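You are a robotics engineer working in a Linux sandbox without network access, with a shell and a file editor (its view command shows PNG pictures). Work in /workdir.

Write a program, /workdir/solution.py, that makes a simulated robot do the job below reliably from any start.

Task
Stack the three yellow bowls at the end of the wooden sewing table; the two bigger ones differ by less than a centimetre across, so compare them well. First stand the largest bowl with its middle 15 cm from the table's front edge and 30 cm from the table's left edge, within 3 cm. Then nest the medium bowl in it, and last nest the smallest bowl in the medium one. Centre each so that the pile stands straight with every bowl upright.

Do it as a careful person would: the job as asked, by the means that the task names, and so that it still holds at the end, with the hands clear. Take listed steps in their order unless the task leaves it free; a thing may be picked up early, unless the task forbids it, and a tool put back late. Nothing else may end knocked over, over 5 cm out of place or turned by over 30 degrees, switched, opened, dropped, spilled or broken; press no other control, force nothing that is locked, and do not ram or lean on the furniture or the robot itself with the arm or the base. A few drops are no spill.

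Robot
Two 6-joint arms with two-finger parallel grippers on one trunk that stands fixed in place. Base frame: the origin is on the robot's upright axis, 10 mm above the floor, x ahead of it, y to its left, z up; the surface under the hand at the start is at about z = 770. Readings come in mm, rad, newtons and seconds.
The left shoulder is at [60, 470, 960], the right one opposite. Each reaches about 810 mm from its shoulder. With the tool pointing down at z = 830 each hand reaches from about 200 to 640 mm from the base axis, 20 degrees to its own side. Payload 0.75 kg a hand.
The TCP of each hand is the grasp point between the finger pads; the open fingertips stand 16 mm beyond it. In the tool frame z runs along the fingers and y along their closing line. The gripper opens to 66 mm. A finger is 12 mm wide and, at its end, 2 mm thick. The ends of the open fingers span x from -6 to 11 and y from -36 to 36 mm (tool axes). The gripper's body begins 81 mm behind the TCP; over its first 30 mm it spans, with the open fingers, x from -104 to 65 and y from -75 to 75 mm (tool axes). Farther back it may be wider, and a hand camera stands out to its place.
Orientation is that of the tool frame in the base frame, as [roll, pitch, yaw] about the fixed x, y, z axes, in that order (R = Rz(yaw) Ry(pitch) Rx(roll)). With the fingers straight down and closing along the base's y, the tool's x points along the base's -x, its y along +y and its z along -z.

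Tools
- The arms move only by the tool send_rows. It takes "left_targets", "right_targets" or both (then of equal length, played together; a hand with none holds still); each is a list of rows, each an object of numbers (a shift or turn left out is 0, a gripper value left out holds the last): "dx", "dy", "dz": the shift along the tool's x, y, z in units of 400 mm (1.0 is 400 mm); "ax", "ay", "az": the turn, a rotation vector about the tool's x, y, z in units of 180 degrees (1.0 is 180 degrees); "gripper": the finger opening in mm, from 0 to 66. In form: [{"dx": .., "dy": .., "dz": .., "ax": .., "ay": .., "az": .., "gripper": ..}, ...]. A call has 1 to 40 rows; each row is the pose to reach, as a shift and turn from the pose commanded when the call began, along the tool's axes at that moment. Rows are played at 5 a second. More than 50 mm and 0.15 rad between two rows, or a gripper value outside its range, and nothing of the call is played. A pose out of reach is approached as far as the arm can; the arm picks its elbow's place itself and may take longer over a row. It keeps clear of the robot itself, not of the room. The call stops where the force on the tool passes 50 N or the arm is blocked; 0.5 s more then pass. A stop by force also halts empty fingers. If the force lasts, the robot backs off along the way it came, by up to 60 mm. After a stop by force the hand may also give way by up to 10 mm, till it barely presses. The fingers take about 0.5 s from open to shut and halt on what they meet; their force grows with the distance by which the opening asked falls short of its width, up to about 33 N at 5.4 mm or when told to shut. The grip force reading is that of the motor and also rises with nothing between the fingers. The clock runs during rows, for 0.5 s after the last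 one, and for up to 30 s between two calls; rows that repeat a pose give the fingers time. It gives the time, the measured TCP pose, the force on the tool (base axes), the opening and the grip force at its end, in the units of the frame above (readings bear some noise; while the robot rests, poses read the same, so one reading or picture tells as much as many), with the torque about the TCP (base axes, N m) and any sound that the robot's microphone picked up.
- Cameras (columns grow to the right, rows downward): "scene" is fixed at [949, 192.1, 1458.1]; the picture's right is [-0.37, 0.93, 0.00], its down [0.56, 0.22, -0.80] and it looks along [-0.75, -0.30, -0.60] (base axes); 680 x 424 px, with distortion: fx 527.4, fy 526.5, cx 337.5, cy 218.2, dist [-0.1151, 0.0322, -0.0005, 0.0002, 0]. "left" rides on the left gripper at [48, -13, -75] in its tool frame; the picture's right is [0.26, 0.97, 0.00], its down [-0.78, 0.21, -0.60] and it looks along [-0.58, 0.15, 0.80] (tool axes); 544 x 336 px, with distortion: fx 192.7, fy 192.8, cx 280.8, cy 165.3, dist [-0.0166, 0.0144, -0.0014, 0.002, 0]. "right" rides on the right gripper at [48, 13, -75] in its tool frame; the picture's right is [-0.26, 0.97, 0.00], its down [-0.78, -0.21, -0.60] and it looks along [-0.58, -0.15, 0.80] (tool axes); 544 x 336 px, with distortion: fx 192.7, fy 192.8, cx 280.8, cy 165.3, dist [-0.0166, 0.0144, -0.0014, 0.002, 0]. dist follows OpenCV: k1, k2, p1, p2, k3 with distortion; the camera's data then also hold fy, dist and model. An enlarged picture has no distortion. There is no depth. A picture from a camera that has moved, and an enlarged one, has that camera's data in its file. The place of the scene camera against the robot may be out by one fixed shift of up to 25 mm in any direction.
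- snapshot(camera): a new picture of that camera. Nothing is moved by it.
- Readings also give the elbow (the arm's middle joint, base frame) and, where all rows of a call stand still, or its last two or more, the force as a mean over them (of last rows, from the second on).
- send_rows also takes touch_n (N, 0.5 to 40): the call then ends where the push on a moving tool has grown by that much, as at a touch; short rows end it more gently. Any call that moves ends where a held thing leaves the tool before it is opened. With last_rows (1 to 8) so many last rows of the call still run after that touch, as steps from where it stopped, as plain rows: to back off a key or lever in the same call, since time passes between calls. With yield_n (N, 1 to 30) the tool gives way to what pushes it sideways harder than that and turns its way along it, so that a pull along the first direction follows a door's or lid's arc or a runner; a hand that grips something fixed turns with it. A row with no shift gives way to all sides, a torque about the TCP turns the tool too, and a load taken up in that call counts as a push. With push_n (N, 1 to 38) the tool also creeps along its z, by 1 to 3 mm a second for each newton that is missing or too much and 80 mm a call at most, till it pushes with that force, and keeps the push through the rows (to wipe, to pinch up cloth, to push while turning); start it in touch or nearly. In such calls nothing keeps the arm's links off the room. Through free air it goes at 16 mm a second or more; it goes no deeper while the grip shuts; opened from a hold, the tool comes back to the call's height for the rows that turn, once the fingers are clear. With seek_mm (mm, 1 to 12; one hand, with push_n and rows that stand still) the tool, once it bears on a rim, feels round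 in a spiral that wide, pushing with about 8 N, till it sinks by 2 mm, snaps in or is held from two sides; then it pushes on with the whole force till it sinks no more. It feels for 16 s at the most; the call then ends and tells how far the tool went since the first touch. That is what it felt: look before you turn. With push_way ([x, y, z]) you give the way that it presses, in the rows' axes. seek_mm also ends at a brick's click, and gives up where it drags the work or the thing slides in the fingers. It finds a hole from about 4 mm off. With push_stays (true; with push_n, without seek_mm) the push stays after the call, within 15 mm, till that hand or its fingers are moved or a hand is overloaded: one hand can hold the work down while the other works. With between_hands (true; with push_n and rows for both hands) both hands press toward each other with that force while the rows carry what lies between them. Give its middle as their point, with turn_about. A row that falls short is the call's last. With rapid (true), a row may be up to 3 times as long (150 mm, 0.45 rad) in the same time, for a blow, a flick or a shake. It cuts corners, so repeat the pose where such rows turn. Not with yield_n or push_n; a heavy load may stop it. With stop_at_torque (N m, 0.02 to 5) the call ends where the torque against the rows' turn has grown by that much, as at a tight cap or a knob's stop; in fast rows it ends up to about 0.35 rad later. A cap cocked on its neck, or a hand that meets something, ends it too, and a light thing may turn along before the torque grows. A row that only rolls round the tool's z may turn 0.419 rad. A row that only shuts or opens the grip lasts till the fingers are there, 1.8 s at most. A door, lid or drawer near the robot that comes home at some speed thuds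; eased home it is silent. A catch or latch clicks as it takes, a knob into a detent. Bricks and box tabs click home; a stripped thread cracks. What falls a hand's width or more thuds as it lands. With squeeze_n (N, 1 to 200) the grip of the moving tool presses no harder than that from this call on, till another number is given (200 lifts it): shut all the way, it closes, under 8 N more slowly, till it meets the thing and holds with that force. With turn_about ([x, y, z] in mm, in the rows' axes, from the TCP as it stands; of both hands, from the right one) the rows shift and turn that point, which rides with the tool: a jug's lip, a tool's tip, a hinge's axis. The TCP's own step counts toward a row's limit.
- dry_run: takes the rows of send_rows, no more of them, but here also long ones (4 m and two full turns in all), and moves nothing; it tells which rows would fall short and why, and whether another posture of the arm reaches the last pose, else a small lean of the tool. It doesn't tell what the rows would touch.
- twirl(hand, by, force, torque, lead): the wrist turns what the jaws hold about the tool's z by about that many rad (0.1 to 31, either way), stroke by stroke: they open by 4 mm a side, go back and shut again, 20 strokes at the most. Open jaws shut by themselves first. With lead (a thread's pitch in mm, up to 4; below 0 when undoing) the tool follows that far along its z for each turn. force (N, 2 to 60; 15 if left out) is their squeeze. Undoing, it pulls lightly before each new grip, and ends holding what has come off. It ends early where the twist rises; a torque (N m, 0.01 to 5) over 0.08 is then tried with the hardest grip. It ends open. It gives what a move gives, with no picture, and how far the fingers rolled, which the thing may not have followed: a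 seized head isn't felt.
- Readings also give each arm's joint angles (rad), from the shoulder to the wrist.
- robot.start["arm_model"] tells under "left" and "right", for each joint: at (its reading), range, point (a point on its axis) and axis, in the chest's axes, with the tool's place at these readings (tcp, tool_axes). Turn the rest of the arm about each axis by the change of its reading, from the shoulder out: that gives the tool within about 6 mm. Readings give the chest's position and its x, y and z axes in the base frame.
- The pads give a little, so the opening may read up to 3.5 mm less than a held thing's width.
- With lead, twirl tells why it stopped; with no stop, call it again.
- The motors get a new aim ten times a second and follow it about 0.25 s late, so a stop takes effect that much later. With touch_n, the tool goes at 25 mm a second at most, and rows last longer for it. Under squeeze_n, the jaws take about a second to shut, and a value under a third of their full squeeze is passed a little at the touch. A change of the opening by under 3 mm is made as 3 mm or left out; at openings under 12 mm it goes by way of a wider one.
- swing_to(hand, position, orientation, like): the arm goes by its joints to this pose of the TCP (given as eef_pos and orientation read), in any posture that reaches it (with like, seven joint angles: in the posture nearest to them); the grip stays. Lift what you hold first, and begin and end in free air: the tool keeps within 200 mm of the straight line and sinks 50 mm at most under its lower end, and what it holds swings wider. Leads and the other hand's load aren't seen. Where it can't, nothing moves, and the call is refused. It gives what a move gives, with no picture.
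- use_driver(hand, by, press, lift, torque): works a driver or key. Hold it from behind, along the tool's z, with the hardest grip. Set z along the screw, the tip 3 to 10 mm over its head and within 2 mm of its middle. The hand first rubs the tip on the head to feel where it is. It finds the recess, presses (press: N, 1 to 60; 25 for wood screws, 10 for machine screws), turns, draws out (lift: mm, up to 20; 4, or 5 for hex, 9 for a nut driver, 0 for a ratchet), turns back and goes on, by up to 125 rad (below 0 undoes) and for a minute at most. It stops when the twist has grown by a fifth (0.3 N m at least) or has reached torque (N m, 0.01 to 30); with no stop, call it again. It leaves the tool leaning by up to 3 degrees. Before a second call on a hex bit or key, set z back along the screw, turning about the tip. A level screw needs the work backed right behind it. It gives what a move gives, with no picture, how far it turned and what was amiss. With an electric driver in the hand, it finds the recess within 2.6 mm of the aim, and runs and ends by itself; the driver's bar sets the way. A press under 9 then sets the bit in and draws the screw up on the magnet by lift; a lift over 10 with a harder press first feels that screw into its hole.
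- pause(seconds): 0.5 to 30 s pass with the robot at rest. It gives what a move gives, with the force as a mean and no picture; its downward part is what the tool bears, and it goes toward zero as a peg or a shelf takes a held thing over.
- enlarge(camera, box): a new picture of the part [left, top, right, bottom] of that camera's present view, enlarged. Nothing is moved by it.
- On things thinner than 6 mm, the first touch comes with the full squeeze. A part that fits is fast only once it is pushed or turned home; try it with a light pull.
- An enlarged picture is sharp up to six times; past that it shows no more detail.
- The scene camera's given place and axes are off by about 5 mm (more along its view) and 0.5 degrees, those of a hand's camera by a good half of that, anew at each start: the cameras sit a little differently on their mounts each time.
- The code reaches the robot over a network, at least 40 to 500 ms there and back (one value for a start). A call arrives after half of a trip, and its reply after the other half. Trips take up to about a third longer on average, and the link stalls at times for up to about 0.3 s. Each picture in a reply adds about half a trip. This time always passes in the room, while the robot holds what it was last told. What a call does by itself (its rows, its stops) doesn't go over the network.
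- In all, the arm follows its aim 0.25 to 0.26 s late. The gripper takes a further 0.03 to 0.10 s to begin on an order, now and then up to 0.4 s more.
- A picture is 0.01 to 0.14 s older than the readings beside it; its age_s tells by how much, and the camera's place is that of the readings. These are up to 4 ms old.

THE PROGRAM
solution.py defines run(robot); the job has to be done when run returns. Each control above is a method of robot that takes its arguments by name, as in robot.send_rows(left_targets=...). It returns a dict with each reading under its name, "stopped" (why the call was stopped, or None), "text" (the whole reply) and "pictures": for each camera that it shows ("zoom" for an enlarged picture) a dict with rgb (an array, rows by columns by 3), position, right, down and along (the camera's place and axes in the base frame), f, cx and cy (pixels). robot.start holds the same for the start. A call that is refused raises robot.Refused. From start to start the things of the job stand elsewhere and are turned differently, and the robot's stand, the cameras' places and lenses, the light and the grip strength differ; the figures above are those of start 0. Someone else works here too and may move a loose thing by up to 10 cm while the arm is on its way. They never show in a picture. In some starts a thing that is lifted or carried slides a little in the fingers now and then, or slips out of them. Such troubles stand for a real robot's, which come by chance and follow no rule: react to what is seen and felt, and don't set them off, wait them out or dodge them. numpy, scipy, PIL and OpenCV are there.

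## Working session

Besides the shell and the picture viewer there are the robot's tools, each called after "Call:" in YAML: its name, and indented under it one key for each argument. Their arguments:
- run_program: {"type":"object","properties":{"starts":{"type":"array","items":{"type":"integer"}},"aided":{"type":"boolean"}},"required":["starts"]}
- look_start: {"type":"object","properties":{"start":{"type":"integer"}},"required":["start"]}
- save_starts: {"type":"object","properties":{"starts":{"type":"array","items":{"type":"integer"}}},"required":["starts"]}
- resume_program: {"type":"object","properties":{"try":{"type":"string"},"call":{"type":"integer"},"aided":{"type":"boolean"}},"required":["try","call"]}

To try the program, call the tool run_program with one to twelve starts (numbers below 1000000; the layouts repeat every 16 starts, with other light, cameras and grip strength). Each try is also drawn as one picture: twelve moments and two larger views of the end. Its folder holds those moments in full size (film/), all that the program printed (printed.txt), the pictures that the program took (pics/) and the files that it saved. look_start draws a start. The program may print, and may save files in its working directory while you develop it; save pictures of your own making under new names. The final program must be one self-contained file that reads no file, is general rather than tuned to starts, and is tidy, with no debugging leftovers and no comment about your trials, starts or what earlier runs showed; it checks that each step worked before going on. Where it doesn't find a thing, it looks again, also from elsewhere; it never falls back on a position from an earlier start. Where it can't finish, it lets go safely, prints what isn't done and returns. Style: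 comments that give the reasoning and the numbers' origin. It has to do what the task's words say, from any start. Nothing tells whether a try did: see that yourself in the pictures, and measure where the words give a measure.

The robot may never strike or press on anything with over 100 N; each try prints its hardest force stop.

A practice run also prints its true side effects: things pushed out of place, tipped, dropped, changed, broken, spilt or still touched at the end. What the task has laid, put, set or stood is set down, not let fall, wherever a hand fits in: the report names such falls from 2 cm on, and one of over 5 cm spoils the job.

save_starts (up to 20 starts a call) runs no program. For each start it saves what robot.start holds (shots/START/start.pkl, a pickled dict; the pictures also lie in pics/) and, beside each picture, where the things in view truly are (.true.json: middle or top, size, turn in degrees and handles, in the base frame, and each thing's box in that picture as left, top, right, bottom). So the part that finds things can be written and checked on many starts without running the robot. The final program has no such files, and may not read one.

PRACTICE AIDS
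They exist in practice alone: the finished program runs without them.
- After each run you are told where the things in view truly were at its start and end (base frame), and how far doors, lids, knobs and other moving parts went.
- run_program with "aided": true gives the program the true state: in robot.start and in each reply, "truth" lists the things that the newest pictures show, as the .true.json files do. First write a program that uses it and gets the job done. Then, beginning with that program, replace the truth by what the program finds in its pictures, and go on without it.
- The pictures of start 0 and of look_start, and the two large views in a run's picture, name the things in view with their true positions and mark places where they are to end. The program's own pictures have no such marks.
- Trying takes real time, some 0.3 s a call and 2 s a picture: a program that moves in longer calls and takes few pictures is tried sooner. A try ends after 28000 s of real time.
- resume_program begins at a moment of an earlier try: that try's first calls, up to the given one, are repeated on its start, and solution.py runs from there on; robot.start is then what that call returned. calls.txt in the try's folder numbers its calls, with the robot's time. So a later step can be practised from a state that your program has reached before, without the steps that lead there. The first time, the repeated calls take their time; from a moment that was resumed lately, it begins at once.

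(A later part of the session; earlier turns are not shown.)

```bash
cd /workdir; cat dev/job.py
```

```text
# -------------------------------------------------------------------------------------- moving

class Arm:
    """One arm with its gripper and its camera."""

    # Friction holds the shoulder and the elbow this far short of their aim.
    SLACK = np.radians([0.95, 0.4])

    def __init__(self, robot, name):
        self.robot, self.name = robot, name
        self.side = 1 if name == "left" else -1
        model = robot.start["arm_model"][name]
        chain = np.array([model["point"][k] for k in (1, 3, 5)] + [model["tcp"]]) + robot.start["chest position"]
        self.shoulder = chain[0]
        self.upper, self.fore, self.hand = np.linalg.norm(np.diff(chain, axis=0), axis=1)
        self.slack = np.zeros(2)    # -1 to 1: the way that shoulder and elbow turned last
        self.skew = np.zeros(3)     # rotation vector from the tool as read to the true one, in the arm's plane
        self.wood = None            # the table's yellowness in this camera
        self.offset = np.zeros(3)   # from a place as the scene camera sees it to where this arm finds it
        self.load = None            # the bowl in the fingers, in tool axes
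        self.origin = None          # where that bowl stood
        self.ceiling = 0.0          # the highest that it has been carried
        self.read(robot.start)

    def read(self, reply):
        roll, pitch, yaw = reply[self.name + "_orientation"]
        self.read_axes = rotation([0, 0, yaw]) @ rotation([0, pitch, 0]) @ rotation([roll, 0, 0])
        self.position = np.array(reply[self.name + "_eef_pos"], float)
        self.opening = reply[self.name + "_grip_width"]

    def homeward(self, point):
        return unit(flat(self.shoulder - point))

    def plane(self, position):
        """Axes that swing with the arm. Its joints' errors do so too, however the hand is rolled."""
        return np.column_stack([self.homeward(position), np.cross(UP, self.homeward(position)), UP])

    def correction(self, position):
        return rotation(self.plane(position) @ self.skew)

    @property
    def axes(self):
        return self.correction(self.position) @ self.read_axes

    def chain(self, position, axes):
        """Shoulder, elbow, wrist and TCP for a pose of the tool."""
        wrist = position - self.hand * axes[:, 2]
        line = wrist - self.shoulder
        span = min(np.linalg.norm(line), self.upper + self.fore - 0.1)
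        rise = np.arccos(np.clip((self.upper ** 2 + span ** 2 - self.fore ** 2) / (2 * self.upper * span), -1, 1))
        elbow = self.shoulder + self.upper * rotation(rise * unit(np.cross(line, UP))) @ unit(line)
        return np.array([self.shoulder, elbow, wrist, position])

    def pitches(self, position, axes):
        """The angles of shoulder and elbow for a pose of the tool."""
        shoulder, elbow, wrist, _ = self.chain(position, axes)
        ahead = unit(flat(wrist - shoulder))
        upper, fore = (np.arctan2(link[2], link @ ahead) for link in (elbow - shoulder, wrist - elbow))
        return np.array([upper, fore - upper])

    def aim(self, position, axes):
        """The pose to ask for, so that the arm comes to rest at this one despite its friction."""
        shoulder, elbow, wrist, _ = self.chain(position, axes)
        hinge = unit(np.cross(wrist - shoulder, UP))
        for pivot, angle in zip((shoulder, elbow), self.slack * self.SLACK):
            turn = rotation(angle * hinge)
            position, axes = pivot + turn @ (position - pivot), turn @ axes
        return position, axes

    @staticmethod
    def row(origin, frame, position, axes):
        values = np.r_[frame.T @ (position - origin) / 400, rotation_vector(frame.T @ axes) / np.pi]
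        return dict(zip(("dx", "dy", "dz", "ax", "ay", "az"), values.tolist()))

    def move(self, position, axes=None, opening=None, step=25.0, dwell=1):
        """Go straight to a pose in rows of this many mm, and check the arrival and the load.

        A row of 25 mm or 0.1 rad stays within the robot's limits even where the slack changes sides.
        """
        shift = position - self.position
        turn = np.zeros(3) if axes is None else rotation_vector((self.correction(position) @ self.read_axes).T @ axes)
        count = min(int(max(np.linalg.norm(shift), 250 * np.linalg.norm(turn)) / step) + 1, 40 - dwell)
        origin, frame = self.aim(self.position, self.read_axes)
        before = self.pitches(self.position, self.read_axes)
        rows = []
        for share in np.arange(1, count + 1) / count:
            pose = self.position + share * shift, self.read_axes @ rotation(share * turn)
            after = self.pitches(*pose)
            self.slack = np.clip(self.slack + (after - before) / np.radians(0.1), -1, 1)
            before = after
            rows.append(self.row(origin, frame, *self.aim(*pose)))
        if opening is not None:
            rows = [dict(row, gripper=opening) for row in rows]
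        reply = self.robot.send_rows(**{self.name + "_targets": rows + rows[-1:] * dwell})
        self.read(reply)
        if reply["stopped"]:
            self.slack = np.zeros(2)
        if opening and self.opening > opening - 3:
            self.load = None
        if self.load and self.opening < 1.2:        # a wall reads 3 to 5 mm, empty fingers 0
            self.load = None
            raise Setback("the bowl is not in the fingers")
        if self.load:
            self.ceiling = max(self.ceiling, self.held().centre[2])
        if reply["stopped"] or np.linalg.norm(position - self.position) > 30:
            raise Setback(f"the {self.name} arm fell short ({reply['stopped'] or 'no reason given'})")

    def settle(self, position, axes, within, step=10.0):
        """Move, and correct up to twice, until the tool is so many mm and about a degree from the pose."""
        for _ in range(3):
            turn = np.linalg.norm(rotation_vector(self.axes.T @ axes))
            if np.linalg.norm(position - self.position) < within and turn < 0.02:
                return
            self.move(position, axes, step=step)

    def reaches(self, *poses):
        rows = [self.row(self.position, self.axes, *pose) for pose in poses]
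        return "fall short" not in self.robot.dry_run(**{self.name + "_targets": rows})["text"]

    def facing(self, outward, lean=LEAN, up=UP):
        """Tool axes with the fingers down, closing along outward, and the wrist leaning that way."""
        z = -np.cos(lean) * up - np.sin(lean) * outward
        y = self.side * (np.sin(lean) * up - np.cos(lean) * outward)
        return np.column_stack([np.cross(y, z), y, z])

    def pinch_pose(self, bowl, outward, depth):
        """The pose with the fingers astride the wall on that side, their tips so far below the rim."""
        outward = unit(outward - (outward @ bowl.axis) * bowl.axis)
        # The wrist can follow only about two thirds of a cocked bowl's tilt; the pads turn it the rest.
        axes = turn_onto(bowl.axis, bowl.axis + 0.6 * UP) @ self.facing(outward, LEAN, bowl.axis)
        return bowl.centre + bowl.radius * (1 - WALL / 2) * outward + (depth - TIP) * axes[:, 2], axes

    def pointing_pose(self, spot, distance):
        """A pose that points at a spot from this far, as steeply as the arm's reach allows; or None."""
        frames = [self.facing(self.homeward(spot), lean) for lean in LEAN + np.radians([0, 10, 20, 30])]
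        return next(filter(self.reaches, ((spot - (distance + TIP) * axes[:, 2], axes) for axes in frames)), None)

    def look(self, table=None):
        """A picture from the hand, with the fingers masked and the known skew allowed for.

        Given the table's height, the wood's colour is taken afresh; that needs some distance.
        """
        view = View(self.robot.snapshot(camera=self.name)["pictures"][self.name], self.wood)
        for side in (1, -1):
            for part in (FINGER, KNUCKLE):
                view.hide(self.position + ((part + [0, self.opening / 2, 0]) * [1, side, 1]) @ self.read_axes.T, 7)
        turn = self.correction(self.position)
        view.position, view.axes = self.position + turn @ (view.position - self.position), view.axes @ turn.T
        if table is not None:
            view.learn_wood(table)
            self.wood = view.wood
        return view

    def sight(self, guess, within):
        """The bowl as the hand sees it, which has to be within so many mm of the guess."""
        view = self.look()
        if within > 35 and not guess.askew:
            bowl = seek_bowl(view, guess)
        else:
            bowl = fit_bowl(view, guess, from_hand(view, guess, 7))
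        if bowl.match < 0.5 or np.linalg.norm(bowl.centre - guess.centre) > within:
            raise Setback("the bowl is not where it was seen last")
        return bowl

    def level_by(self, bowl):
        """A standing bowl is a spirit level: the tilt that it seems to have is the hand's own.

        One look is good to about 2 degrees only, so it counts little more than those before it.
        """
        turn = rotation(0.6 * rotation_vector(turn_onto(bowl.axis, UP)))
        self.skew = self.plane(self.position).T @ rotation_vector(turn @ self.correction(self.position))
        return Bowl(self.position + turn @ (bowl.centre - self.position), bowl.radius)

    def note_load(self, bowl):
        self.load = Bowl(self.axes.T @ (bowl.centre - self.position), bowl.radius, self.axes.T @ bowl.axis)

    def held(self):
        return Bowl(self.position + self.axes @ self.load.centre, self.load.radius, self.axes @ self.load.axis)

    def inspect_load(self, least_depth=None):
        """Measure how the bowl hangs in the fingers; gives the picture, with that bowl masked.

        With least_depth, the hold has to be firm: no droop, and the fingertips so far below the rim.
        """
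        view, before, radius = self.look(), self.held(), self.load.radius
        x, y, z = self.axes.T
        outward = -self.side * np.cos(LEAN) * y - np.sin(LEAN) * z
        axis = self.side * np.sin(LEAN) * y - np.cos(LEAN) * z
        pads = self.position + 5 * z

        def fit(bowl):
            return fit_bowl(view, bowl, shifts(1.5 * x, 1.5 * y, 6 * z) + turns(bowl, pads, 2, [x, y, 3 * axis]))

        def merit(bowl):
            """A change has to be plain to see, or the rim of a bowl below might pass for the held one's."""
            return bowl.score + bowl.match / 2 - np.linalg.norm(bowl.centre - before.centre) / 200

        # The pads fix the wall, but it may have slid toward the tips, and its facets may swing it round
        # by up to 11 degrees. Held by no more than its brim, the bowl also droops.
        guesses = []
        for depth, droop in ((22, 0), (10, 0), (3, 12), (3, 26)):
            bowl = Bowl(self.position + (TIP - depth) * z - radius * (1 - WALL / 2) * outward, radius, axis)
            ways = [swing * axis + droop * np.cross(outward, axis) for swing in (-6, 6)]
            guesses += map(bowl.changed, turns(bowl, pads, 1, ways))
        bowl = fit(max(map(fit, guesses), key=merit))
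        if bowl.match < 0.45:
            raise Setback("the bowl hangs askew in the fingers")
        self.note_load(bowl)
        # Pinched firmly, a bowl lies true to the pads within 5 degrees.
        depth = (self.load.centre - [0, 0, TIP]) @ self.load.axis
        if least_depth and (depth < least_depth or degrees_between(bowl.axis, axis) > 10):
            raise Setback("the bowl has slid toward the fingertips")
        view.hide(bowl.surface(), 6)
        return view

    def carrying_pose(self, centre, tilt=0.0):
        """The pose that brings the held bowl's rim there, the pinched side raised by tilt (rad)."""
        outward = self.homeward(centre)
        axes = self.facing(outward)
        axes = turn_onto(axes @ self.load.axis, UP - tilt * outward) @ axes
        # The bowl tilts about a point half a radius down, where its wall meets another bowl's.
        return centre - tilt * self.load.radius / 2 * outward - axes @ self.load.centre, axes

    def release(self):
        """Open a little and draw the fingers off along the wall."""
        self.move(self.position, opening=AJAR, dwell=4)
        self.move(self.position + 50 * unit(UP - self.axes[:, 2]), step=8)

    def put_back(self):
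        """Set the held bowl down where it came from, going back as high as it came."""
        if apart(self.held().centre, self.origin) > 30:
            self.move(self.position + (self.ceiling - self.held().centre[2]) * UP, step=15)
            self.move(self.position + flat(self.origin - self.held().centre), step=20)
        self.move(self.position + (self.origin[2] - self.held().centre[2] - 3) * UP, step=8)
        self.release()


# ------------------------------------------------------------------------------------- the job

class Job:
    """The steps of the job. Places are kept as the scene camera sees them."""

    def __init__(self, robot):
        self.robot = robot
        self.arms = [Arm(robot, "left"), Arm(robot, "right")]
        self.eye = np.array(robot.start["pictures"]["scene"]["position"], float)
        self.scene_shift = np.zeros(3)
        self.table = 780.0      # within a centimetre or so of the stated height; the survey measures it
        self.radii = self.goal = self.edges = None
        # Spots that the arms should not hide from the scene camera: at first, all the work area.
        self.watched = [np.array([x, y, self.table + 50]) for x in (320, 480) for y in (-220, 0, 200)]
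        self.setbacks = []      # since the last step that went through
        self.undone = "the bowls are not found, and none is placed"

    @property
    def variation(self):
        """0, 1 or -1: a step that keeps failing is tried from one side and then from the other."""
        return (0, 0, 1, -1)[len(self.setbacks) % 4]

    def nearest_arm(self, bowl):
        return min(self.arms, key=lambda arm: apart(arm.shoulder, bowl.centre))

    def park(self, arm, choice=0):
        """Take the arm to the best, second or third best of three places out of the scene camera's way."""
        axes = arm.facing(BACK, 0)
        places = [np.array([x, arm.side * y, self.table + 260]) for x, y in ((320, 440), (150, 230), (250, 640))]

        def clearance(place):
            chain = arm.chain(place, axes)
            links = np.vstack([np.linspace(a, b, 8) for a, b in zip(chain, chain[1:])])
            # Half a bowl and half a hand make 170 mm; more than that is no gain.
            return min(170, min(distance_to_segment(links, self.eye, spot).min() for spot in self.watched))

        place = sorted(places, key=clearance, reverse=True)[choice]
        # First up, over a cocked bowl (170 mm), and a little homeward, for a stretched arm's sake.
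        rise = self.table + 210 - arm.position[2]
        if rise > 15:
            arm.move(arm.position + rise * (UP + 0.3 * arm.homeward(arm.position)), step=15)
        if np.linalg.norm(place - arm.position) > 30 or degrees_between(arm.axes[:, 1], axes[:, 1]) > 20:
< truncated lines 283-374 >
...l.holds]
        lookouts = [(arm, y * arm.side) for y in (240, 400) for arm in self.arms]
        while count() < 3 and (doubts or lookouts):
            if not doubts:
                arm, y = lookouts.pop(0)
                found = find_bowls(self.overview(arm, 380, y), self.table)
                doubts = [bowl for bowl in found if bowl.match > 0.5 and new(bowl, bowls)]
                self.park(arm)
            elif new(doubt := doubts.pop(0), examined):
                examined.append(doubt)
                bowl = self.examine(doubt)
                if bowl and bowl.tipped:
                    return [bowl]
                if bowl and new(bowl, bowls):
                    bowls.append(bowl)
        if count() != 3:
            raise Setback(f"{count()} bowls are seen standing straight, not 3")
        return sorted(bowls, key=lambda bowl: (-bowl.holds, -bowl.radius))

    def survey(self, bowls):
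        """Measure the table's height, the bowls' true sizes and the place for the pile."""
        bowls = sorted(bowls, key=lambda bowl: -bowl.centre[1])
        left, right = self.arms
        views = []
        # A near look by each hand ties the bowls to the arms and shows how that hand is tilted.
        for arm, bowl in ((right, bowls[-1]), (left, bowls[0])):
            arm.move(*arm.pinch_pose(bowl, arm.homeward(bowl.centre), -130), WIDE)
            views.append(arm.look(self.table))
            seen = seek_bowl(views[-1], bowl)
            if seen.match > 0.6:
                arm.level_by(seen)
            self.park(right)
        # From over the table's left end, the left hand sees the corner and all bowls in one picture.
        x, y = min(bowl.centre[0] for bowl in bowls), bowls[0].centre[1] + 40 * self.variation
        views += [self.overview(left, x + 35, y + 30), self.overview(left, x + 5, y + 80)]
        if any(min(apart(bowl.centre, other.centre) for other in bowls) > 8 for bowl in self.take_stock()):
            raise Setback("a bowl was moved while it served as a landmark")

        matches = [match_bowls(view, bowls) for view in views]
        eye = self.eye + self.scene_shift
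        scale, shift = reconcile(eye, views, matches)
        bowls = [Bowl(eye + shift + scale * (bowl.centre - eye), scale * bowl.radius) for bowl in bowls]
        self.scene_shift += shift
        self.table = bowls[0].centre[2] - HEIGHT * bowls[0].radius

        # It takes two bowls to tell how a hand's camera is turned. Each picture votes with the length
        # of edge it shows, and those within 18 mm of the best-backed place are averaged.
        usable = [view for view, pairs in zip(views[2:], matches[2:]) if len(pairs) > 1] + [self.scene_view()]
        corners, edges, lengths = map(np.array, zip(*(find_corner(view, self.table, bowls) for view in usable)))
        goals = corners + FROM_FRONT * edges[:, 0] - FROM_LEFT * edges[:, 1]
        votes = (apart(goals[:, None], goals) < 18) * lengths
        best = np.argmax(votes.sum(1))
        if votes[best].sum() < 100:
            raise Setback("the table's corner can't be made out")
        self.goal, self.edges = np.average(goals, axis=0, weights=votes[best]), edges[best]
        self.radii = sorted((bowl.radius for bowl in bowls), reverse=True)
        self.watched = [bowl.middle for bowl in bowls] + [self.goal + 50 * UP]

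    def choose_grip(self, bowl, others, depth):
        """The arm, and the side for it to pinch: toward its shoulder, as far as bowls and edges allow."""
        def cost(grip):
            arm, outward = grip
            if bowl.askew:      # only the high side of a cocked bowl is free, whichever arm reaches it
                return degrees_between(outward, aside @ -flat(bowl.axis))
            position, axes = arm.pinch_pose(bowl, outward, depth)
            # The open outer finger and its knuckle reach 25 to 70 mm out from the wall.
            finger = position + np.outer([25, 70], outward)
            room = [apart(finger, other.centre).min() - other.radius - 15 for other in others]
            body = position + BODY @ axes.T
            room.append(np.maximum(body[:, 0] - DECK_FRONT, body[:, 2] - DECK_TOP).min())
            # A bowl held by its rim falls toward the fingers, so there should be table on that side.
            behind, leftward = self.edges @ (bowl.centre + 50 * outward - self.goal)
            brink = max(0, 65 - min(FROM_FRONT + behind, FROM_LEFT - leftward))
            return degrees_between(outward, aside @ arm.homeward(bowl.centre)) + 10 * max(0, 25 - min(room)) + 3 * brink

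        aside = rotation(0.5 * self.variation * UP)
        arms = self.arms if bowl.askew else [self.nearest_arm(bowl)]
        grips = [(arm, rotation(angle * UP) @ BACK) for arm in arms for angle in np.radians(np.arange(-110, 111, 10))]
        for arm, outward in sorted(grips, key=cost):
            if arm.reaches(arm.pinch_pose(bowl, outward, depth - 110), arm.pinch_pose(bowl, outward, depth)):
                return arm, outward
        raise Setback("the bowl is out of reach")

    def pick(self, target, others, depth, lift):
        """Pinch a bowl and lift it; gives the arm that holds it."""
        # Which way a bowl leans on the table is hard to tell, so it is taken as upright.
        bowl = target if target.sunk_in else Bowl(target.centre, target.radius)
        arm, outward = self.choose_grip(bowl, others, depth)
        # Come down along the wall, looking with the whole bowl in view, just over the rim and astride it.
        for back, step, within in ((120, 25, 45), (40, 15, 20), (0, 10, 12)):
            position, axes = arm.pinch_pose(bowl, outward, depth)
            arm.move(position - back * axes[:, 2], axes, APPROACH, step)
            seen = arm.sight(bowl, within)
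            if back:
                bowl = seen if target.sunk_in else arm.level_by(seen)
            else:
                bowl = Bowl((seen.centre + bowl.centre) / 2, bowl.radius, bowl.axis)
        arm.settle(*arm.pinch_pose(bowl, outward, depth), within=3)
        if not target.askew:
            arm.offset = bowl.centre - target.centre
        arm.origin, arm.ceiling = bowl.centre, bowl.centre[2]
        arm.note_load(bowl)
        arm.move(arm.position, opening=0, dwell=4)
        arm.move(arm.position + lift * UP, step=10)
        arm.inspect_load(least_depth=None if target.sunk_in else depth / 2)
        return arm

    @staticmethod
    def carry_low(arm, spot, others, lift):
        """Take the held bowl over a spot, no higher than it must go: should it slip, it hardly falls."""
        radius, start = arm.load.radius, arm.origin - arm.offset + lift * UP
        height = start[2]
        for other in others:
            # The bowl narrows downward: go so high that it passes each rim on the way by 15 mm.
            room = distance_to_segment(flat(other.centre), flat(start), flat(spot)) - other.radius - 15
            if room < radius:
                over = np.interp(room / radius, PROFILE[::-1, 0], -PROFILE[::-1, 1], left=HEIGHT + 0.2)
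                height = max(height, other.centre[2] + over * radius)
        if height > start[2] + 3:
            arm.move(arm.position + (height - start[2]) * UP, step=15)
        arm.move(*arm.carrying_pose(flat(spot) + height * UP + arm.offset), step=20 if lift == LIFT else 6)

    def stand(self, bowl, spots, others):
        """Stand a bowl, with whatever is nested in it, on the first of these spots that is in reach."""
        lift = SKIM if bowl.holds or apart(bowl.centre, spots[0]) < 40 else LIFT
        arm = self.pick(bowl, others, BRIM if bowl.holds == 2 else DEEP, lift)
        to_rim = arm.offset + HEIGHT * bowl.radius * UP
        spot = next((spot for spot in spots if arm.reaches(arm.carrying_pose(spot + to_rim))), spots[0])
        self.carry_low(arm, spot, others, lift)
        arm.inspect_load()
        arm.settle(*arm.carrying_pose(spot + to_rim + SKIM * UP), within=3)
        arm.move(*arm.carrying_pose(spot + to_rim - UP), step=5)
        arm.release()

    def clear_away(self, bowl, others):
        """Stand a bowl beside the place for the pile, with room for a finger between them."""
        def cost(spot):
            room = min(apart(spot, other.centre) - other.radius - bowl.radius for other in others)
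            return apart(spot, bowl.centre) + 50 * max(0, 20 - room)

        spots = [self.goal + [x, y] @ self.edges for x in (0, -60) for y in (185, -185, -260, -335)]
        self.stand(bowl, sorted(spots, key=cost), others)

    def nest(self, bowl, pile, others):
        """Lower a bowl into the pile, steering by both rims in the same picture."""
        nested = pile.holds
        arm = self.pick(bowl, others, SHALLOW, LIFT)
        # A bowl that slips from the pile's height rolls on toward the side it was held by. So it is
        # raised beside the pile and half behind it, where there is most table on that side.
        beside = (pile.radius + bowl.radius + 25) * np.array([0.55, 0.84 * arm.side]) @ self.edges
        self.carry_low(arm, pile.centre + beside, others, LIFT)
        arm.inspect_load(least_depth=BRIM)
        pile = Bowl(pile.centre + arm.offset, pile.radius)
        above = pile.centre + (HEIGHT * bowl.radius + 22 + 5 * nested) * UP     # the foot 22 mm over the top rim
        arm.move(arm.position + (above - arm.held().centre) * UP, step=20)
        arm.move(*arm.carrying_pose(above), step=20)
        seat = HEIGHT * (bowl.radius - pile.radius) + FLOORS[nested] * pile.radius
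        # The walls leave 15 mm of play at 70 mm over the seat, and 6 mm at 35.
        for height, spread in ((70, 4), (35, 2)):
            seen = fit_bowl(arm.inspect_load(), pile, shifts(*np.diag([spread, spread, 2])))
            if seen.match < 0.45 or apart(seen.centre, pile.centre) > 20:
                raise Setback("the pile is not where it was seen last")
            pile = seen
            arm.settle(*arm.carrying_pose(pile.centre + (seat + height) * UP), within=spread)
        # No finger fits between seated bowls, so the bowl slides down the last 10 mm by itself, with
        # the pinched side a little higher. The two big ones would wedge even a fingertip and come up
        # with it, so that stays 7 mm over the large bowl's rim, which rises by 5 if it tilts along.
        position, axes = arm.carrying_pose(pile.centre + (seat + 10) * UP, np.radians(4))
        if not nested:
            position[2] = max(position[2], pile.centre[2] + TIP + 7)
        arm.settle(position, axes, within=2.5, step=5)
        arm.release()

    def set_upright(self, bowl):
        """Pinch the top of a tipped bowl's rim: the pads turn its wall plumb, which brings it over its foot."""
        if bowl.surface()[:, 2].min() > self.table + PERCH / 2 * bowl.radius:
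            raise Setback("a bowl is wedged askew in another, and would drag that along")
        arm = self.nearest_arm(bowl)

        def over_top(height):
            """The fingertips so far over the rim, and as plumb as leaves the arm 40 mm of reach to spare."""
            mouth, home = unit(flat(bowl.axis)), arm.homeward(bowl.centre)
            # Down to the fingertips, the wall slants back by about 28 mm; the gap is centred on that.
            spot = bowl.centre + bowl.radius * uphill(bowl.axis) - 14 * mouth
            # Of the two ways round, the one that rolls the wrist less.
            plumb = max(arm.facing(mouth, 0), arm.facing(-mouth, 0), key=lambda axes: axes[:, 0] @ home)
            for lean in (0, 10, 20, 30):
                axes = turn_onto(UP, tilted(home, lean)) @ plumb
                position = spot - (height + TIP) * axes[:, 2]
                if arm.reaches((position - 40 * home, axes), (position, axes)):
                    return position, axes
            raise Setback("the tipped bowl is out of reach")

        for height, within in ((80, 35), (30, 20)):
            arm.move(*over_top(height), WIDE)
            bowl = arm.sight(bowl, within)
        arm.settle(*over_top(-DEEP), within=4)
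        arm.move(arm.position, opening=0, dwell=4)
        # By PROFILE, a bowl with that wall plumb has swung 0.5 radii ahead and hangs 0.3 over the table.
        back = -bowl.radius * (0.5 * unit(flat(bowl.axis)) + 0.3 * UP)
        fingers = arm.axes[:, 2]
        arm.move(arm.position - arm.hand * flat(fingers) + back, turn_onto(fingers, -UP) @ arm.axes, step=6)
        arm.release()

    def step(self):
        """Look at the table and do what is due next; gives True once nothing is."""
        bowls = self.take_stock()
        if bowls[0].tipped:
            self.undone = "a bowl lies on its side, and the pile is not finished"
            self.set_upright(bowls[0])
            raise Setback("a bowl was tipped")
        if self.goal is None:
            self.undone = "the place for the pile is not found, and no bowl is placed"
            return self.survey(bowls)

        pile, loose = bowls[0], bowls[1:]
        for bowl, radius in zip(bowls, self.radii[:1] + self.radii[1 + pile.holds:]):
            if abs(bowl.radius / radius - 1) > 0.08:
                raise Setback("the bowls on the table are not of the expected sizes")
            bowl.radius = radius

        def besides(bowl):
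            return [other for other in bowls if other is not bowl]

        miss = apart(pile.centre, self.goal)
        missing = ("no bowl is nested", "the small bowl is not nested", "all are nested")[pile.holds]
        self.undone = f"the large bowl was last seen {miss:.0f} mm from its place; {missing}"
        misplaced = miss > LEEWAY[pile.holds]
        for bowl in loose:
            if bowl.askew or misplaced and apart(bowl.centre, self.goal) < pile.radius + bowl.radius + 8:
                return self.clear_away(bowl, besides(bowl))
        if misplaced:
            return self.stand(pile, [self.goal], loose)
        if loose:
            return self.nest(loose[0], pile, besides(loose[0]))
        return True


def run(robot):
    job = Job(robot)
    troubles = (Setback, robot.Refused)
    # Five rounds do it: survey, three bowls and the last look. The rest are for setbacks.
    for _ in range(24):
        try:
            for arm in job.arms:
                if arm.load:
                    arm.put_back()
            if job.step():
                print("Done: the three bowls stand nested at their place.")
                return
            job.setbacks.clear()
        except troubles as trouble:
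            print(f"Setback: {trouble}.")
            job.setbacks.append(str(trouble))
            if job.setbacks.count(str(trouble)) == 5:     # no longer chance; trying on won't mend it
                break
    for arm in job.arms:
        try:
            if arm.load:
                arm.put_back()
            job.park(arm)
        except troubles as trouble:
            print(f"The {arm.name} hand is not clear: {trouble}.")
    print(f"Not done: {job.undone}.")
```

```bash
cd /workdir; cat runs/058_start602/log.txt | cut -c1-220 | head -150; ls runs/058_start602
```

```text
      TRUE l [435 -16 825] tilt 0 foot 780 R 73.25
      TRUE m [435 -16 831] tilt 0 foot 788 R 69.5
      TRUE s [ 342 -206  821] tilt 55 foot 788 R 55.75
     2 fit close_up [443.6 -22.7 868.8] R75.5 tilt [0. 0.] d [-0.4 -0.  -8.6] m1.00 s1.00 l err [ 8.6 -6.7  0.1]
     2 fit close_up [443.6 -22.8 868.8] R75.4 tilt [0. 0.] d [ 0.  -0.1 -0.1] m1.00 s1.00 l err [ 8.6 -6.8  0. ]
     2 fit find_cocked [443.5 -23.  867.1] R74.0 tilt [0. 0.] d [-0.1 -0.2  0. ] m0.94 s1.00 l err [ 8.5 -7.  -0.8]
     3 fit close_up [ 348.7 -194.3  849.7] R59.3 tilt [0. 0.] d [-1.4  1.6 -5.6] m0.72 s1.00 s err [ 6.7 11.7 -5.5]
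     3 fit close_up [ 348.1 -194.5  849. ] R58.7 tilt [0. 0.] d [-0.6 -0.2 -0.7] m0.78 s1.00 s err [ 6.1 11.5 -5.8]
  4 t141 l park<take_stock n18 at [ 249  637 1033] err [-0.9 -2.8 -6.7] w65.9 F[-8 -9 -6]   
  5 t144 r park<take_stock n12 at [ 153 -230 1038] err [ 3.3  0.2 -1.8] w65.9 F[ -4 -10  -6]   
     7 fit close_up [ 348.4 -194.3  849.4] R59.0 tilt [0. 0.] d [-1.3  1.3 -6.1] m0.73 s1.00 s err [ 6.4 11.7 -5.7]
     7 fit close_up [ 348.3 -194.4  849.1] R58.7 tilt [0. 0.] d [-0.1 -0.1 -0.3] m0.75 s1.00 s err [ 6.3 11.6 -5.8]
  8 t147 l park<take_stock n10 at [ 320  442 1037] err [-0.5  1.6 -2.6] w65.9 F[-11   3  -6]   
  9 t151 r park<take_stock n18 at [ 248 -636 1028] err [ -2.2   4.2 -11.8] w65.9 F[-7  9 -6]   
    11 fit close_up [ 348.5 -194.4  849.5] R59.0 tilt [0. 0.] d [-1.4  1.1 -6.1] m0.77 s1.00 s err [ 6.5 11.6 -5.6]
    11 fit close_up [ 348.1 -194.5  849. ] R58.7 tilt [0. 0.] d [-0.4 -0.1 -0.4] m0.75 s1.00 s err [ 6.1 11.5 -5.8]
 13 t155 r examine<_e n18 at [ 318 -226 1003] err [-0.8 -4.3 -7.1] w65.9 F[ -9 -10  -5]   
 15 t158 r park<examine n10 at [ 322 -439 1039] err [ 1.9  1.2 -1.1] w65.9 F[-11  -1  -9]   
    15 fit examine [ 346.9 -179.3  839.3] R56.1 axis [-0.2 81.2 58.3] d [-1.2 15.2 -9.7] m0.95 s1.00
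      stock [([347, -179], 56.1, 0, True)]
 18 t166 r set_upright<_run n17 at [ 347 -228  978] err [-0.3 -2.4 -3.2] w65.9 F[-11 -10  -4]   
    19 fit sight [ 352.5 -183.6  835.9] R56.1 tilt [ 0.6 47.2] d [ 5.6 -4.4 -3.4] m0.88 s0.94 s err [10.2 -4.2 -3.4]
 21 t167 r set_upright<_run n3 at [ 352 -228  929] err [0.4 0.9 1.3] w65.9 F[2 4 7]   
    22 fit sight [ 350.5 -181.4  835.6] R56.1 tilt [ 0.2 47.1] d [-2.1  2.2 -0.3] m0.89 s0.80 s err [ 8.3 -2.  -3.8]
 24 t169 r settle<set_upright n7 at [ 350 -227  873] err [ 0.2 -0.1  0.9] w65.9 F[4 2 6]   
 25 t171 r set_upright<_run n5 at [ 349 -227  871] err [-1.   0.6 -2. ] w0.0 F[-1  0  2]   
 26 t173 r set_upright<_run n7 at [ 349 -254  857] err [-0.6  1.   2.9] w0.0 F[12 10 -2]   
      TRUE s [ 353 -149  813] tilt 0 foot 780 R 55.75
 28 t175 r release<release n5 at [ 350 -255  857] err [ 0.5 -0.6  0. ] w15.8 F[ 9  9 -4]   
 29 t177 r release<release n8 at [ 351 -254  905] err [ 1.7  1.2 -2.1] w15.8 F[ -2  -1 -10]   
T90 [342, -206, 821] 55 90 -> [353, -149, 813] 0
 31 t180 l park<take_stock n12 at [ 150  232 1034] err [ 0.2  1.7 -5.5] w65.9 F[-3 12 -6]   
 32 t182 r park<take_stock n7 at [ 329 -270  991] err [-1.3 -0.6  1.1] w15.8 F[ -1  -1 -10]   
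 33 t186 r park<take_stock n17 at [ 319 -439 1041] err [-0.8  0.7  0.8] w65.9 F[ 0  1 -9]   
    35 fit close_up [443.4 -22.8 869. ] R75.6 tilt [0. 0.] d [-0.5 -0.5 -8.4] m0.96 s1.00 l err [ 8.4 -6.8  0.2]
    35 fit close_up [443.3 -22.9 868.9] R75.5 tilt [0. 0.] d [-0.1 -0.  -0.1] m0.96 s1.00 l err [ 8.3 -6.9  0.1]
    35 fit find_cocked [443.7 -22.9 867.1] R74.0 tilt [0. 0.] d [ 0.4 -0.   0. ] m0.90 s1.00 l err [ 8.7 -6.9 -0.8]
    36 fit close_up [ 360.4 -157.6  847.4] R57.3 tilt [0. 0.] d [ 0.1  2.  -5. ] m0.99 s0.89 s err [ 7.4 -8.6  1.3]
    36 fit close_up [ 360.3 -157.8  847.2] R57.1 tilt [0. 0.] d [-0.1 -0.1 -0.2] m0.99 s0.89 s err [ 7.3 -8.8  1.2]
      stock [([443, -23], 75.5, 1, False), ([360, -158], 57.1, 0, False)]
 38 t192 r pick<tip n14 at [ 331 -239  957] err [-0.7 -2.3 -4.8] w43.9 F[-10  -9  -4]   
    39 fit seek [ 354.8 -148.   836.4] R57.1 tilt [-0.1  1.4] d [ -5.5   9.7 -10.7] m1.00 s0.88
 40 t195 r pick<tip n7 at [ 334 -207  877] err [2.  0.1 2.2] w43.9 F[3 3 7]   
    41 fit sight [ 350.6 -144.5  839. ] R57.1 tilt [0.6 0.1] d [-4.1  1.8  1.3] m1.00 s0.81 s err [-2.8  4.4 -6.9]
 42 t196 r pick<tip n6 at [ 332 -197  837] err [ 0.3 -0.5 -0.4] w43.9 F[2 1 6]   
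    43 fit sight [ 348.5 -144.2  839.6] R57.1 tilt [0.2 0.9] d [-2.4  0.3  0.3] m0.96 s0.77 s err [-4.6  4.2 -6.4]
 44 t198 r pick<tip n5 at [ 332 -198  836] err [-0.1 -0.5 -0.6] w3.6 F[-4 -3  3]   
 45 t200 r pick<tip n5 at [ 332 -197  864] err [-0.4  0.3 -2.7] w3.6 F[ -3  -2 -13]   
      TRUE s [ 356 -152  841] tilt 2 foot 808 R 55.75
    46 fit load [ 352.3 -146.8  866.9] R57.1 tilt [ 1.2 -0.3] d [-0.3 -0.2  0. ] m0.91 s0.55 s err [-4.4  5.3 -7. ]
      depth 19
 47 t202 r tip<_run n8 at [ 482 -156  872] err [-2.2  0.4 -2.1] w3.6 F[-18 -13  -4]   
 49 t206 r tip<_run n15 at [489 -94 866] err [ 1.1 -1.1 -0.8] w3.2 F[-1 -2  2]   
 50 t208 r tip<_run n6 at [490 -91 838] err [1.8 1.9 7.9] w3.2 F[0 2 4]   
 51 t210 r tip<_run n5 at [489 -91 837] err [-0.4  0.  -0.3] w40.3 F[ 0 -1  2]   
 52 t212 r tip<_run n9 at [ 456 -108  897] err [ 0.2  0.3 -2.7] w40.3 F[12 10 -6]   
 53 t215 r park<take_stock n8 at [ 434 -127  991] err [-0.8 -0.3  1. ] w40.3 F[  1  -1 -10]   
 54 t218 r park<take_stock n15 at [ 320 -438 1044] err [-0.3  2.1  4.4] w65.9 F[ -2   0 -10]   
      TRUE l [431  25 825] tilt 0 foot 780 R 73.25
      TRUE m [431  26 831] tilt 1 foot 788 R 69.5
      TRUE s [523 -84 822] tilt 54 foot 789 R 55.75
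    56 fit close_up [439.5  20.4 868.8] R75.4 tilt [0. 0.] d [-0.7  0.3 -8.8] m0.95 s1.00 l err [ 8.5 -4.6  0. ]
    56 fit close_up [439.5  20.4 868.6] R75.2 tilt [0. 0.] d [-0.   0.  -0.2] m0.95 s1.00 l err [ 8.5 -4.6 -0.1]
    56 fit find_cocked [439.4  20.3 867.1] R74.0 tilt [0. 0.] d [-0.1 -0.1  0. ] m0.93 s1.00 l err [ 8.4 -4.7 -0.8]
    57 fit close_up [524.7 -86.6 841.7] R52.5 tilt [0. 0.] d [-0.8  4.3 -4.5] m0.63 s0.75 s err [  1.7  -2.6 -10.5]
    57 fit close_up [524.8 -86.5 841. ] R51.8 tilt [0. 0.] d [ 0.   0.2 -0.8] m0.59 s0.75 s err [  1.8  -2.5 -10.9]
 58 t225 l park<take_stock n18 at [ 251  636 1029] err [  0.8  -3.5 -11.2] w65.9 F[ -8 -10  -6]   
 59 t228 r park<take_stock n12 at [ 149 -233 1032] err [-1.2 -3.2 -7.3] w65.9 F[ -3 -11  -5]   
    61 fit close_up [524.6 -86.7 842. ] R52.7 tilt [0. 0.] d [-0.9  2.8 -4.3] m0.56 s0.75 s err [  1.6  -2.7 -10.4]
    61 fit close_up [524.8 -86.5 841.1] R52.0 tilt [0. 0.] d [ 0.2  0.2 -0.8] m0.59 s0.75 s err [  1.8  -2.5 -10.8]
 62 t231 l park<take_stock n10 at [ 320  443 1040] err [0.2 3.  0.1] w65.9 F[-11   2  -8]   
 63 t235 r park<take_stock n18 at [ 250 -639 1033] err [-0.2  0.9 -6.9] w65.9 F[-8  9 -6]   
    65 fit close_up [524.8 -87.2 841.7] R52.4 tilt [0. 0.] d [-0.8  2.8 -4.8] m0.58 s0.76 s err [  1.8  -3.2 -10.5]
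    65 fit close_up [524.8 -87.  841. ] R51.8 tilt [0. 0.] d [ 0.   0.2 -0.7] m0.59 s0.76 s err [  1.8  -3.  -10.9]
 67 t241 r examine<_e n25 at [ 496 -115  989] err [  2.1  -2.2 -13.1] w65.9 F[-22 -19  -8]   
 69 t245 r park<examine n16 at [ 319 -441 1046] err [-0.6 -0.7  6.2] w65.9 F[13  3  5]   
    69 fit examine [502.7 -74.  840.7] R56.1 axis [-80.9  20.3  55.1] d [-22.2  13.   -0.2] m0.94 s1.00
      stock [([503, -74], 56.1, 0, True)]
 74 t253 r set_upright<_run n17 at [ 525 -112  966] err [  3.5  -5.3 -11.4] w65.9 F[-22 -17  -6]   
    75 fit sight [503.8 -71.6 838.2] R56.1 tilt [-46.   11.9] d [ 1.2  2.4 -2.6] m0.96 s0.81 s err [ 6.8  5.7 -1.9]
 79 t254 r set_upright<_run n3 at [535 -92 928] err [-1.3  1.   0.5] w65.9 F[-19 -16  -3]   
    80 fit sight [501.9 -70.2 838.2] R56.1 tilt [-45.9  11.6] d [-1.9  1.4  0. ] m0.95 s0.65 s err [ 4.8  7.2 -2. ]
 85 t257 r settle<set_upright n7 at [550 -78 875] err [-0.   0.2 -1. ] w65.9 F[6 4 6]   
 86 t258 r set_upright<_run n5 at [548 -77 870] err [-1.4  0.5 -5.2] w5.0 F[5 4 1]   
 87 t264 r set_upright<_run n23 at [ 504 -146  854] err [1.9 3.9 1.2] w5.0 F[-20 -14  -1]   
      TRUE l [426  30 825] tilt 0 foot 780 R 73.25
      TRUE m [426  30 831] tilt 0 foot 788 R 69.5
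      TRUE s [ 456 -151  825] tilt 26 foot 792 R 55.75
 89 t266 r release<release n5 at [ 505 -147  854] err [ 0.6 -1.   0.3] w15.8 F[-21 -14  -3]   
 90 t268 r release<release n8 at [ 504 -148  903] err [-1.2 -0.5 -1.7] w15.8 F[-5 -2 -9]   
      TRUE s [ 453 -166  813] tilt 0 foot 780 R 55.75
T-135 [523, -84, 822] 54 166 -> [453, -166, 813] 0
 92 t271 l park<take_stock n12 at [ 152  230 1037] err [ 1.9  0.5 -3.1] w65.9 F[-3 12 -6]   
 93 t273 r park<take_stock n8 at [ 483 -164  990] err [ 0.6 -0.8  0.5] w15.8 F[ -4  -3 -10]   
 94 t276 r park<take_stock n14 at [ 319 -441 1043] err [-0.6 -1.   3.6] w65.9 F[12  1  5]   
    96 fit close_up [435.   24.7 869. ] R75.6 tilt [0. 0.] d [-0.5 -0.5 -8.4] m0.99 s1.00 l err [ 9.  -5.3  0.2]
    96 fit close_up [435.1  24.6 868.9] R75.5 tilt [0. 0.] d [ 0.  -0.1 -0.2] m0.99 s1.00 l err [ 9.1 -5.4  0.1]
    96 fit find_cocked [434.9  24.3 867.1] R74.0 tilt [0. 0.] d [-0.1 -0.4  0. ] m0.88 s1.00 l err [ 8.9 -5.7 -0.8]
    97 fit close_up [ 462.  -174.5  847.4] R57.3 tilt [0. 0.] d [-0.7  1.7 -5.2] m1.00 s1.00 s err [ 9.  -8.5  1.4]
    97 fit close_up [ 462.  -174.7  847.2] R57.2 tilt [0. 0.] d [-0.  -0.1 -0.2] m1.00 s1.00 s err [ 9.  -8.7  1.3]
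      stock [([435, 25], 75.5, 1, False), ([462, -175], 57.2, 0, False)]
 99 t282 r pick<tip n11 at [ 395 -231  957] err [-2.5 -1.8 -4.9] w43.9 F[-12  -9  -2]   
   100 fit seek [ 458.1 -160.7  838.3] R57.2 tilt [0.3 0.8] d [-3.9 14.  -8.9] m0.99 s0.86
101 t284 r pick<tip n7 at [ 410 -201  877] err [1.2 0.2 0.6] w43.9 F[2 0 6]   
   102 fit sight [ 453.  -158.8  840.7] R57.2 tilt [-0.   0.2] d [-5.5  0.9  1.6] m0.99 s0.81 s err [-0.   7.1 -5.2]
103 t286 r pick<tip n5 at [ 410 -194  840] err [-0.2 -0.1  0.8] w43.9 F[4 1 6]   
   104 fit sight [ 451.8 -158.9  841.9] R57.2 tilt [-0.6  0.1] d [-1.2 -0.2  1.1] m1.00 s0.78 s err [-0.9  7.  -4.1]
105 t288 r pick<tip n5 at [ 410 -194  839] err [-0.5  0.1 -1. ] w4.7 F[-6 -5  4]   
106 t290 r pick<tip n5 at [ 409 -194  864] err [-0.7  0.2 -4.9] w4.7 F[ -3  -1 -14]   
      TRUE s [ 451 -165  837] tilt 2 foot 804 R 55.75
   107 fit load [ 450.5 -158.1  865.9] R57.2 tilt [0.  1.1] d [-0.1 -0.1 -0.1] m0.96 s0.54 s err [-0.5  6.3 -4.1]
      depth 18
108 t292 r tip<_run n6 at [ 505 -146  877] err [-1.1  1.1  0.6] w4.7 F[-20 -14  -4]   
110 t294 r tip<_run n10 at [ 506 -144  881] err [2.1 0.2 2.5] w4.7 F[-16 -21   1]   
111 t296 r tip<_run n6 at [ 504 -146  844] err [ 0.4 -2.1  3.1] w4.7 F[-3 -6  6]   
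112 t298 r tip<_run n5 at [ 504 -145  844] err [-0.2  1.  -0.4] w40.0 F[2 3 4]   
113 t300 r tip<_run n9 at [ 478 -121  905] err [ 1.3 -0.2 -3.4] w40.0 F[-2 -5 -8]   
114 t302 r park<take_stock n7 at [ 459 -138  990] err [ 1.  -0.7  0.7] w40.0 F[13 17 -1]   
115 t306 r park<take_stock n15 at [ 317 -441 1044] err [-2.8 -1.   4.3] w65.9 F[13  2  3]   
      TRUE l [423  23 835] tilt 55 foot 790 R 73.25
      TRUE m [421  16 839] tilt 55 foot 796 R 69.5
      TRUE s [ 554 -136  822] tilt 54 foot 789 R 55.75
   117 fit close_up [430.4  22.  851.2] R60.5 tilt [0. 0.] d [-1.5  1.5 -3.7] m0.47 s1.00 m err [  9.4   6.  -22.7]
   117 fit close_up [431.1  21.3 850.4] R59.8 tilt [0. 0.] d [ 0.7 -0.7 -0.9] m0.48 s1.00 m err [ 10.1   5.3 -23.2]
   118 fit close_up [ 557.4 -125.5  849.3] R58.9 tilt [0. 0.] d [-1.1  0.9 -6.4] m0.71 s1.00 s err [ 3.4 10.5 -6.7]
   118 fit close_up [ 557.2 -125.7  849. ] R58.6 tilt [0. 0.] d [-0.2 -0.2 -0.3] m0.73 s1.00 s err [ 3.2 10.3 -6.9]
119 t310 l park<take_stock n18 at [ 247  637 1028] err [ -3.   -2.8 -11.5] w65.9 F[-8 -8 -6]   
120 t313 r park<take_stock n12 at [ 149 -230 1037] err [-0.9 -0.4 -2.9] w65.9 F[ -3 -11  -5]   
   122 fit close_up [430.5  21.8 851.3] R60.6 tilt [0. 0.] d [-1.7  1.3 -3.5] m0.52 s1.00 m err [  9.5   5.8 -22.7]
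   122 fit close_up [430.7  21.4 850.6] R60.0 tilt [0. 0.] d [ 0.3 -0.4 -0.7] m0.49 s1.00 m err [  9.7   5.4 -23. ]
   123 fit close_up [ 557.2 -125.8  849.3] R58.9 tilt [0. 0.] d [-1.1  0.4 -6.3] m0.74 s1.00 s err [ 3.2 10.2 -6.7]
   123 fit close_up [ 557.  -125.9  849. ] R58.6 tilt [0. 0.] d [-0.1 -0.1 -0.3] m0.74 s1.00 s err [ 3.  10.1 -6.9]
124 t316 l park<take_stock n10 at [ 319  442 1039] err [-0.8  2.3 -0.9] w65.9 F[-11   2  -7]   
125 t321 r park<take_stock n18 at [ 250 -638 1030] err [-0.2  1.8 -9.6] w65.9 F[-8  9 -6]   
   127 fit close_up [431.   21.5 851.2] R60.5 tilt [0. 0.] d [-0.8  1.2 -3.7] m0.47 s1.00 m err [ 10.    5.5 -22.8]
   127 fit close_up [431.2  21.  850.3] R59.8 tilt [0. 0.] d [ 0.2 -0.5 -0.8] m0.51 s1.00 m err [ 10.2   5.  -23.2]
   128 fit close_up [ 557.3 -125.6  849.3] R58.9 tilt [0. 0.] d [-0.9  0.8 -6.3] m0.72 s1.00 s err [ 3.3 10.4 -6.7]
   128 fit close_up [ 557.1 -125.7  849. ] R58.7 tilt [0. 0.] d [-0.2 -0.1 -0.3] m0.73 s1.00 s err [ 3.1 10.3 -6.8]
130 t327 r examine<_e n24 at [ 527 -152  997] err [  2.8  -3.6 -13.1] w65.9 F[-24 -18 -10]   
132 t330 r park<examine n16 at [ 321 -440 1044] err [ 0.7 -0.2  4.1] w65.9 F[12  3  5]   
   132 fit examine [ 549.2 -107.5  840.2] R56.1 axis [-37.6  71.6  58.9] d [-7.8 18.3 -8.7] m0.92 s1.00
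      stock [([549, -108], 56.1, 0, True)]
137 t338 r set_upright<_run n16 at [ 544 -170  964] err [ -0.8  -1.5 -11.8] w65.9 F[-22 -13  -8]   
   138 fit sight [ 551.6 -108.8  841.1] R56.1 tilt [-21.   41.6] d [ 2.4 -1.2  0.8] m0.90 s0.86 s err [9.4 3.8 0.2]
142 t339 r set_upright<_run n3 at [ 560 -160  931] err [-0.1 -0.3  0.9] w65.9 F[-6 -4  1]   
   143 fit sight [ 549.6 -108.2  842.7] R56.1 tilt [-20.7  41.8] d [-2.   0.5  1.6] m0.85 s0.68 s err [7.3 4.2 1.9]
147 t341 r settle<set_upright n7 at [ 572 -148  878] err [-1. -0. -1.] w65.9 F[-20 -14   1]   
148 t343 r set_upright<_run n5 at [ 572 -147  875] err [ 0.5  1.  -3.3] w4.3 F[-14 -11   0]   
149 t347 r set_upright<_run n16 at [ 530 -209  862] err [-0.2  3.2  4.6] w4.0 F[-3  0  4]   
      TRUE s [ 488 -179  822] tilt 28 foot 789 R 55.75
calls.txt
film
film.png
log.pkl
log.txt
pics
printed.txt
solution.py
```

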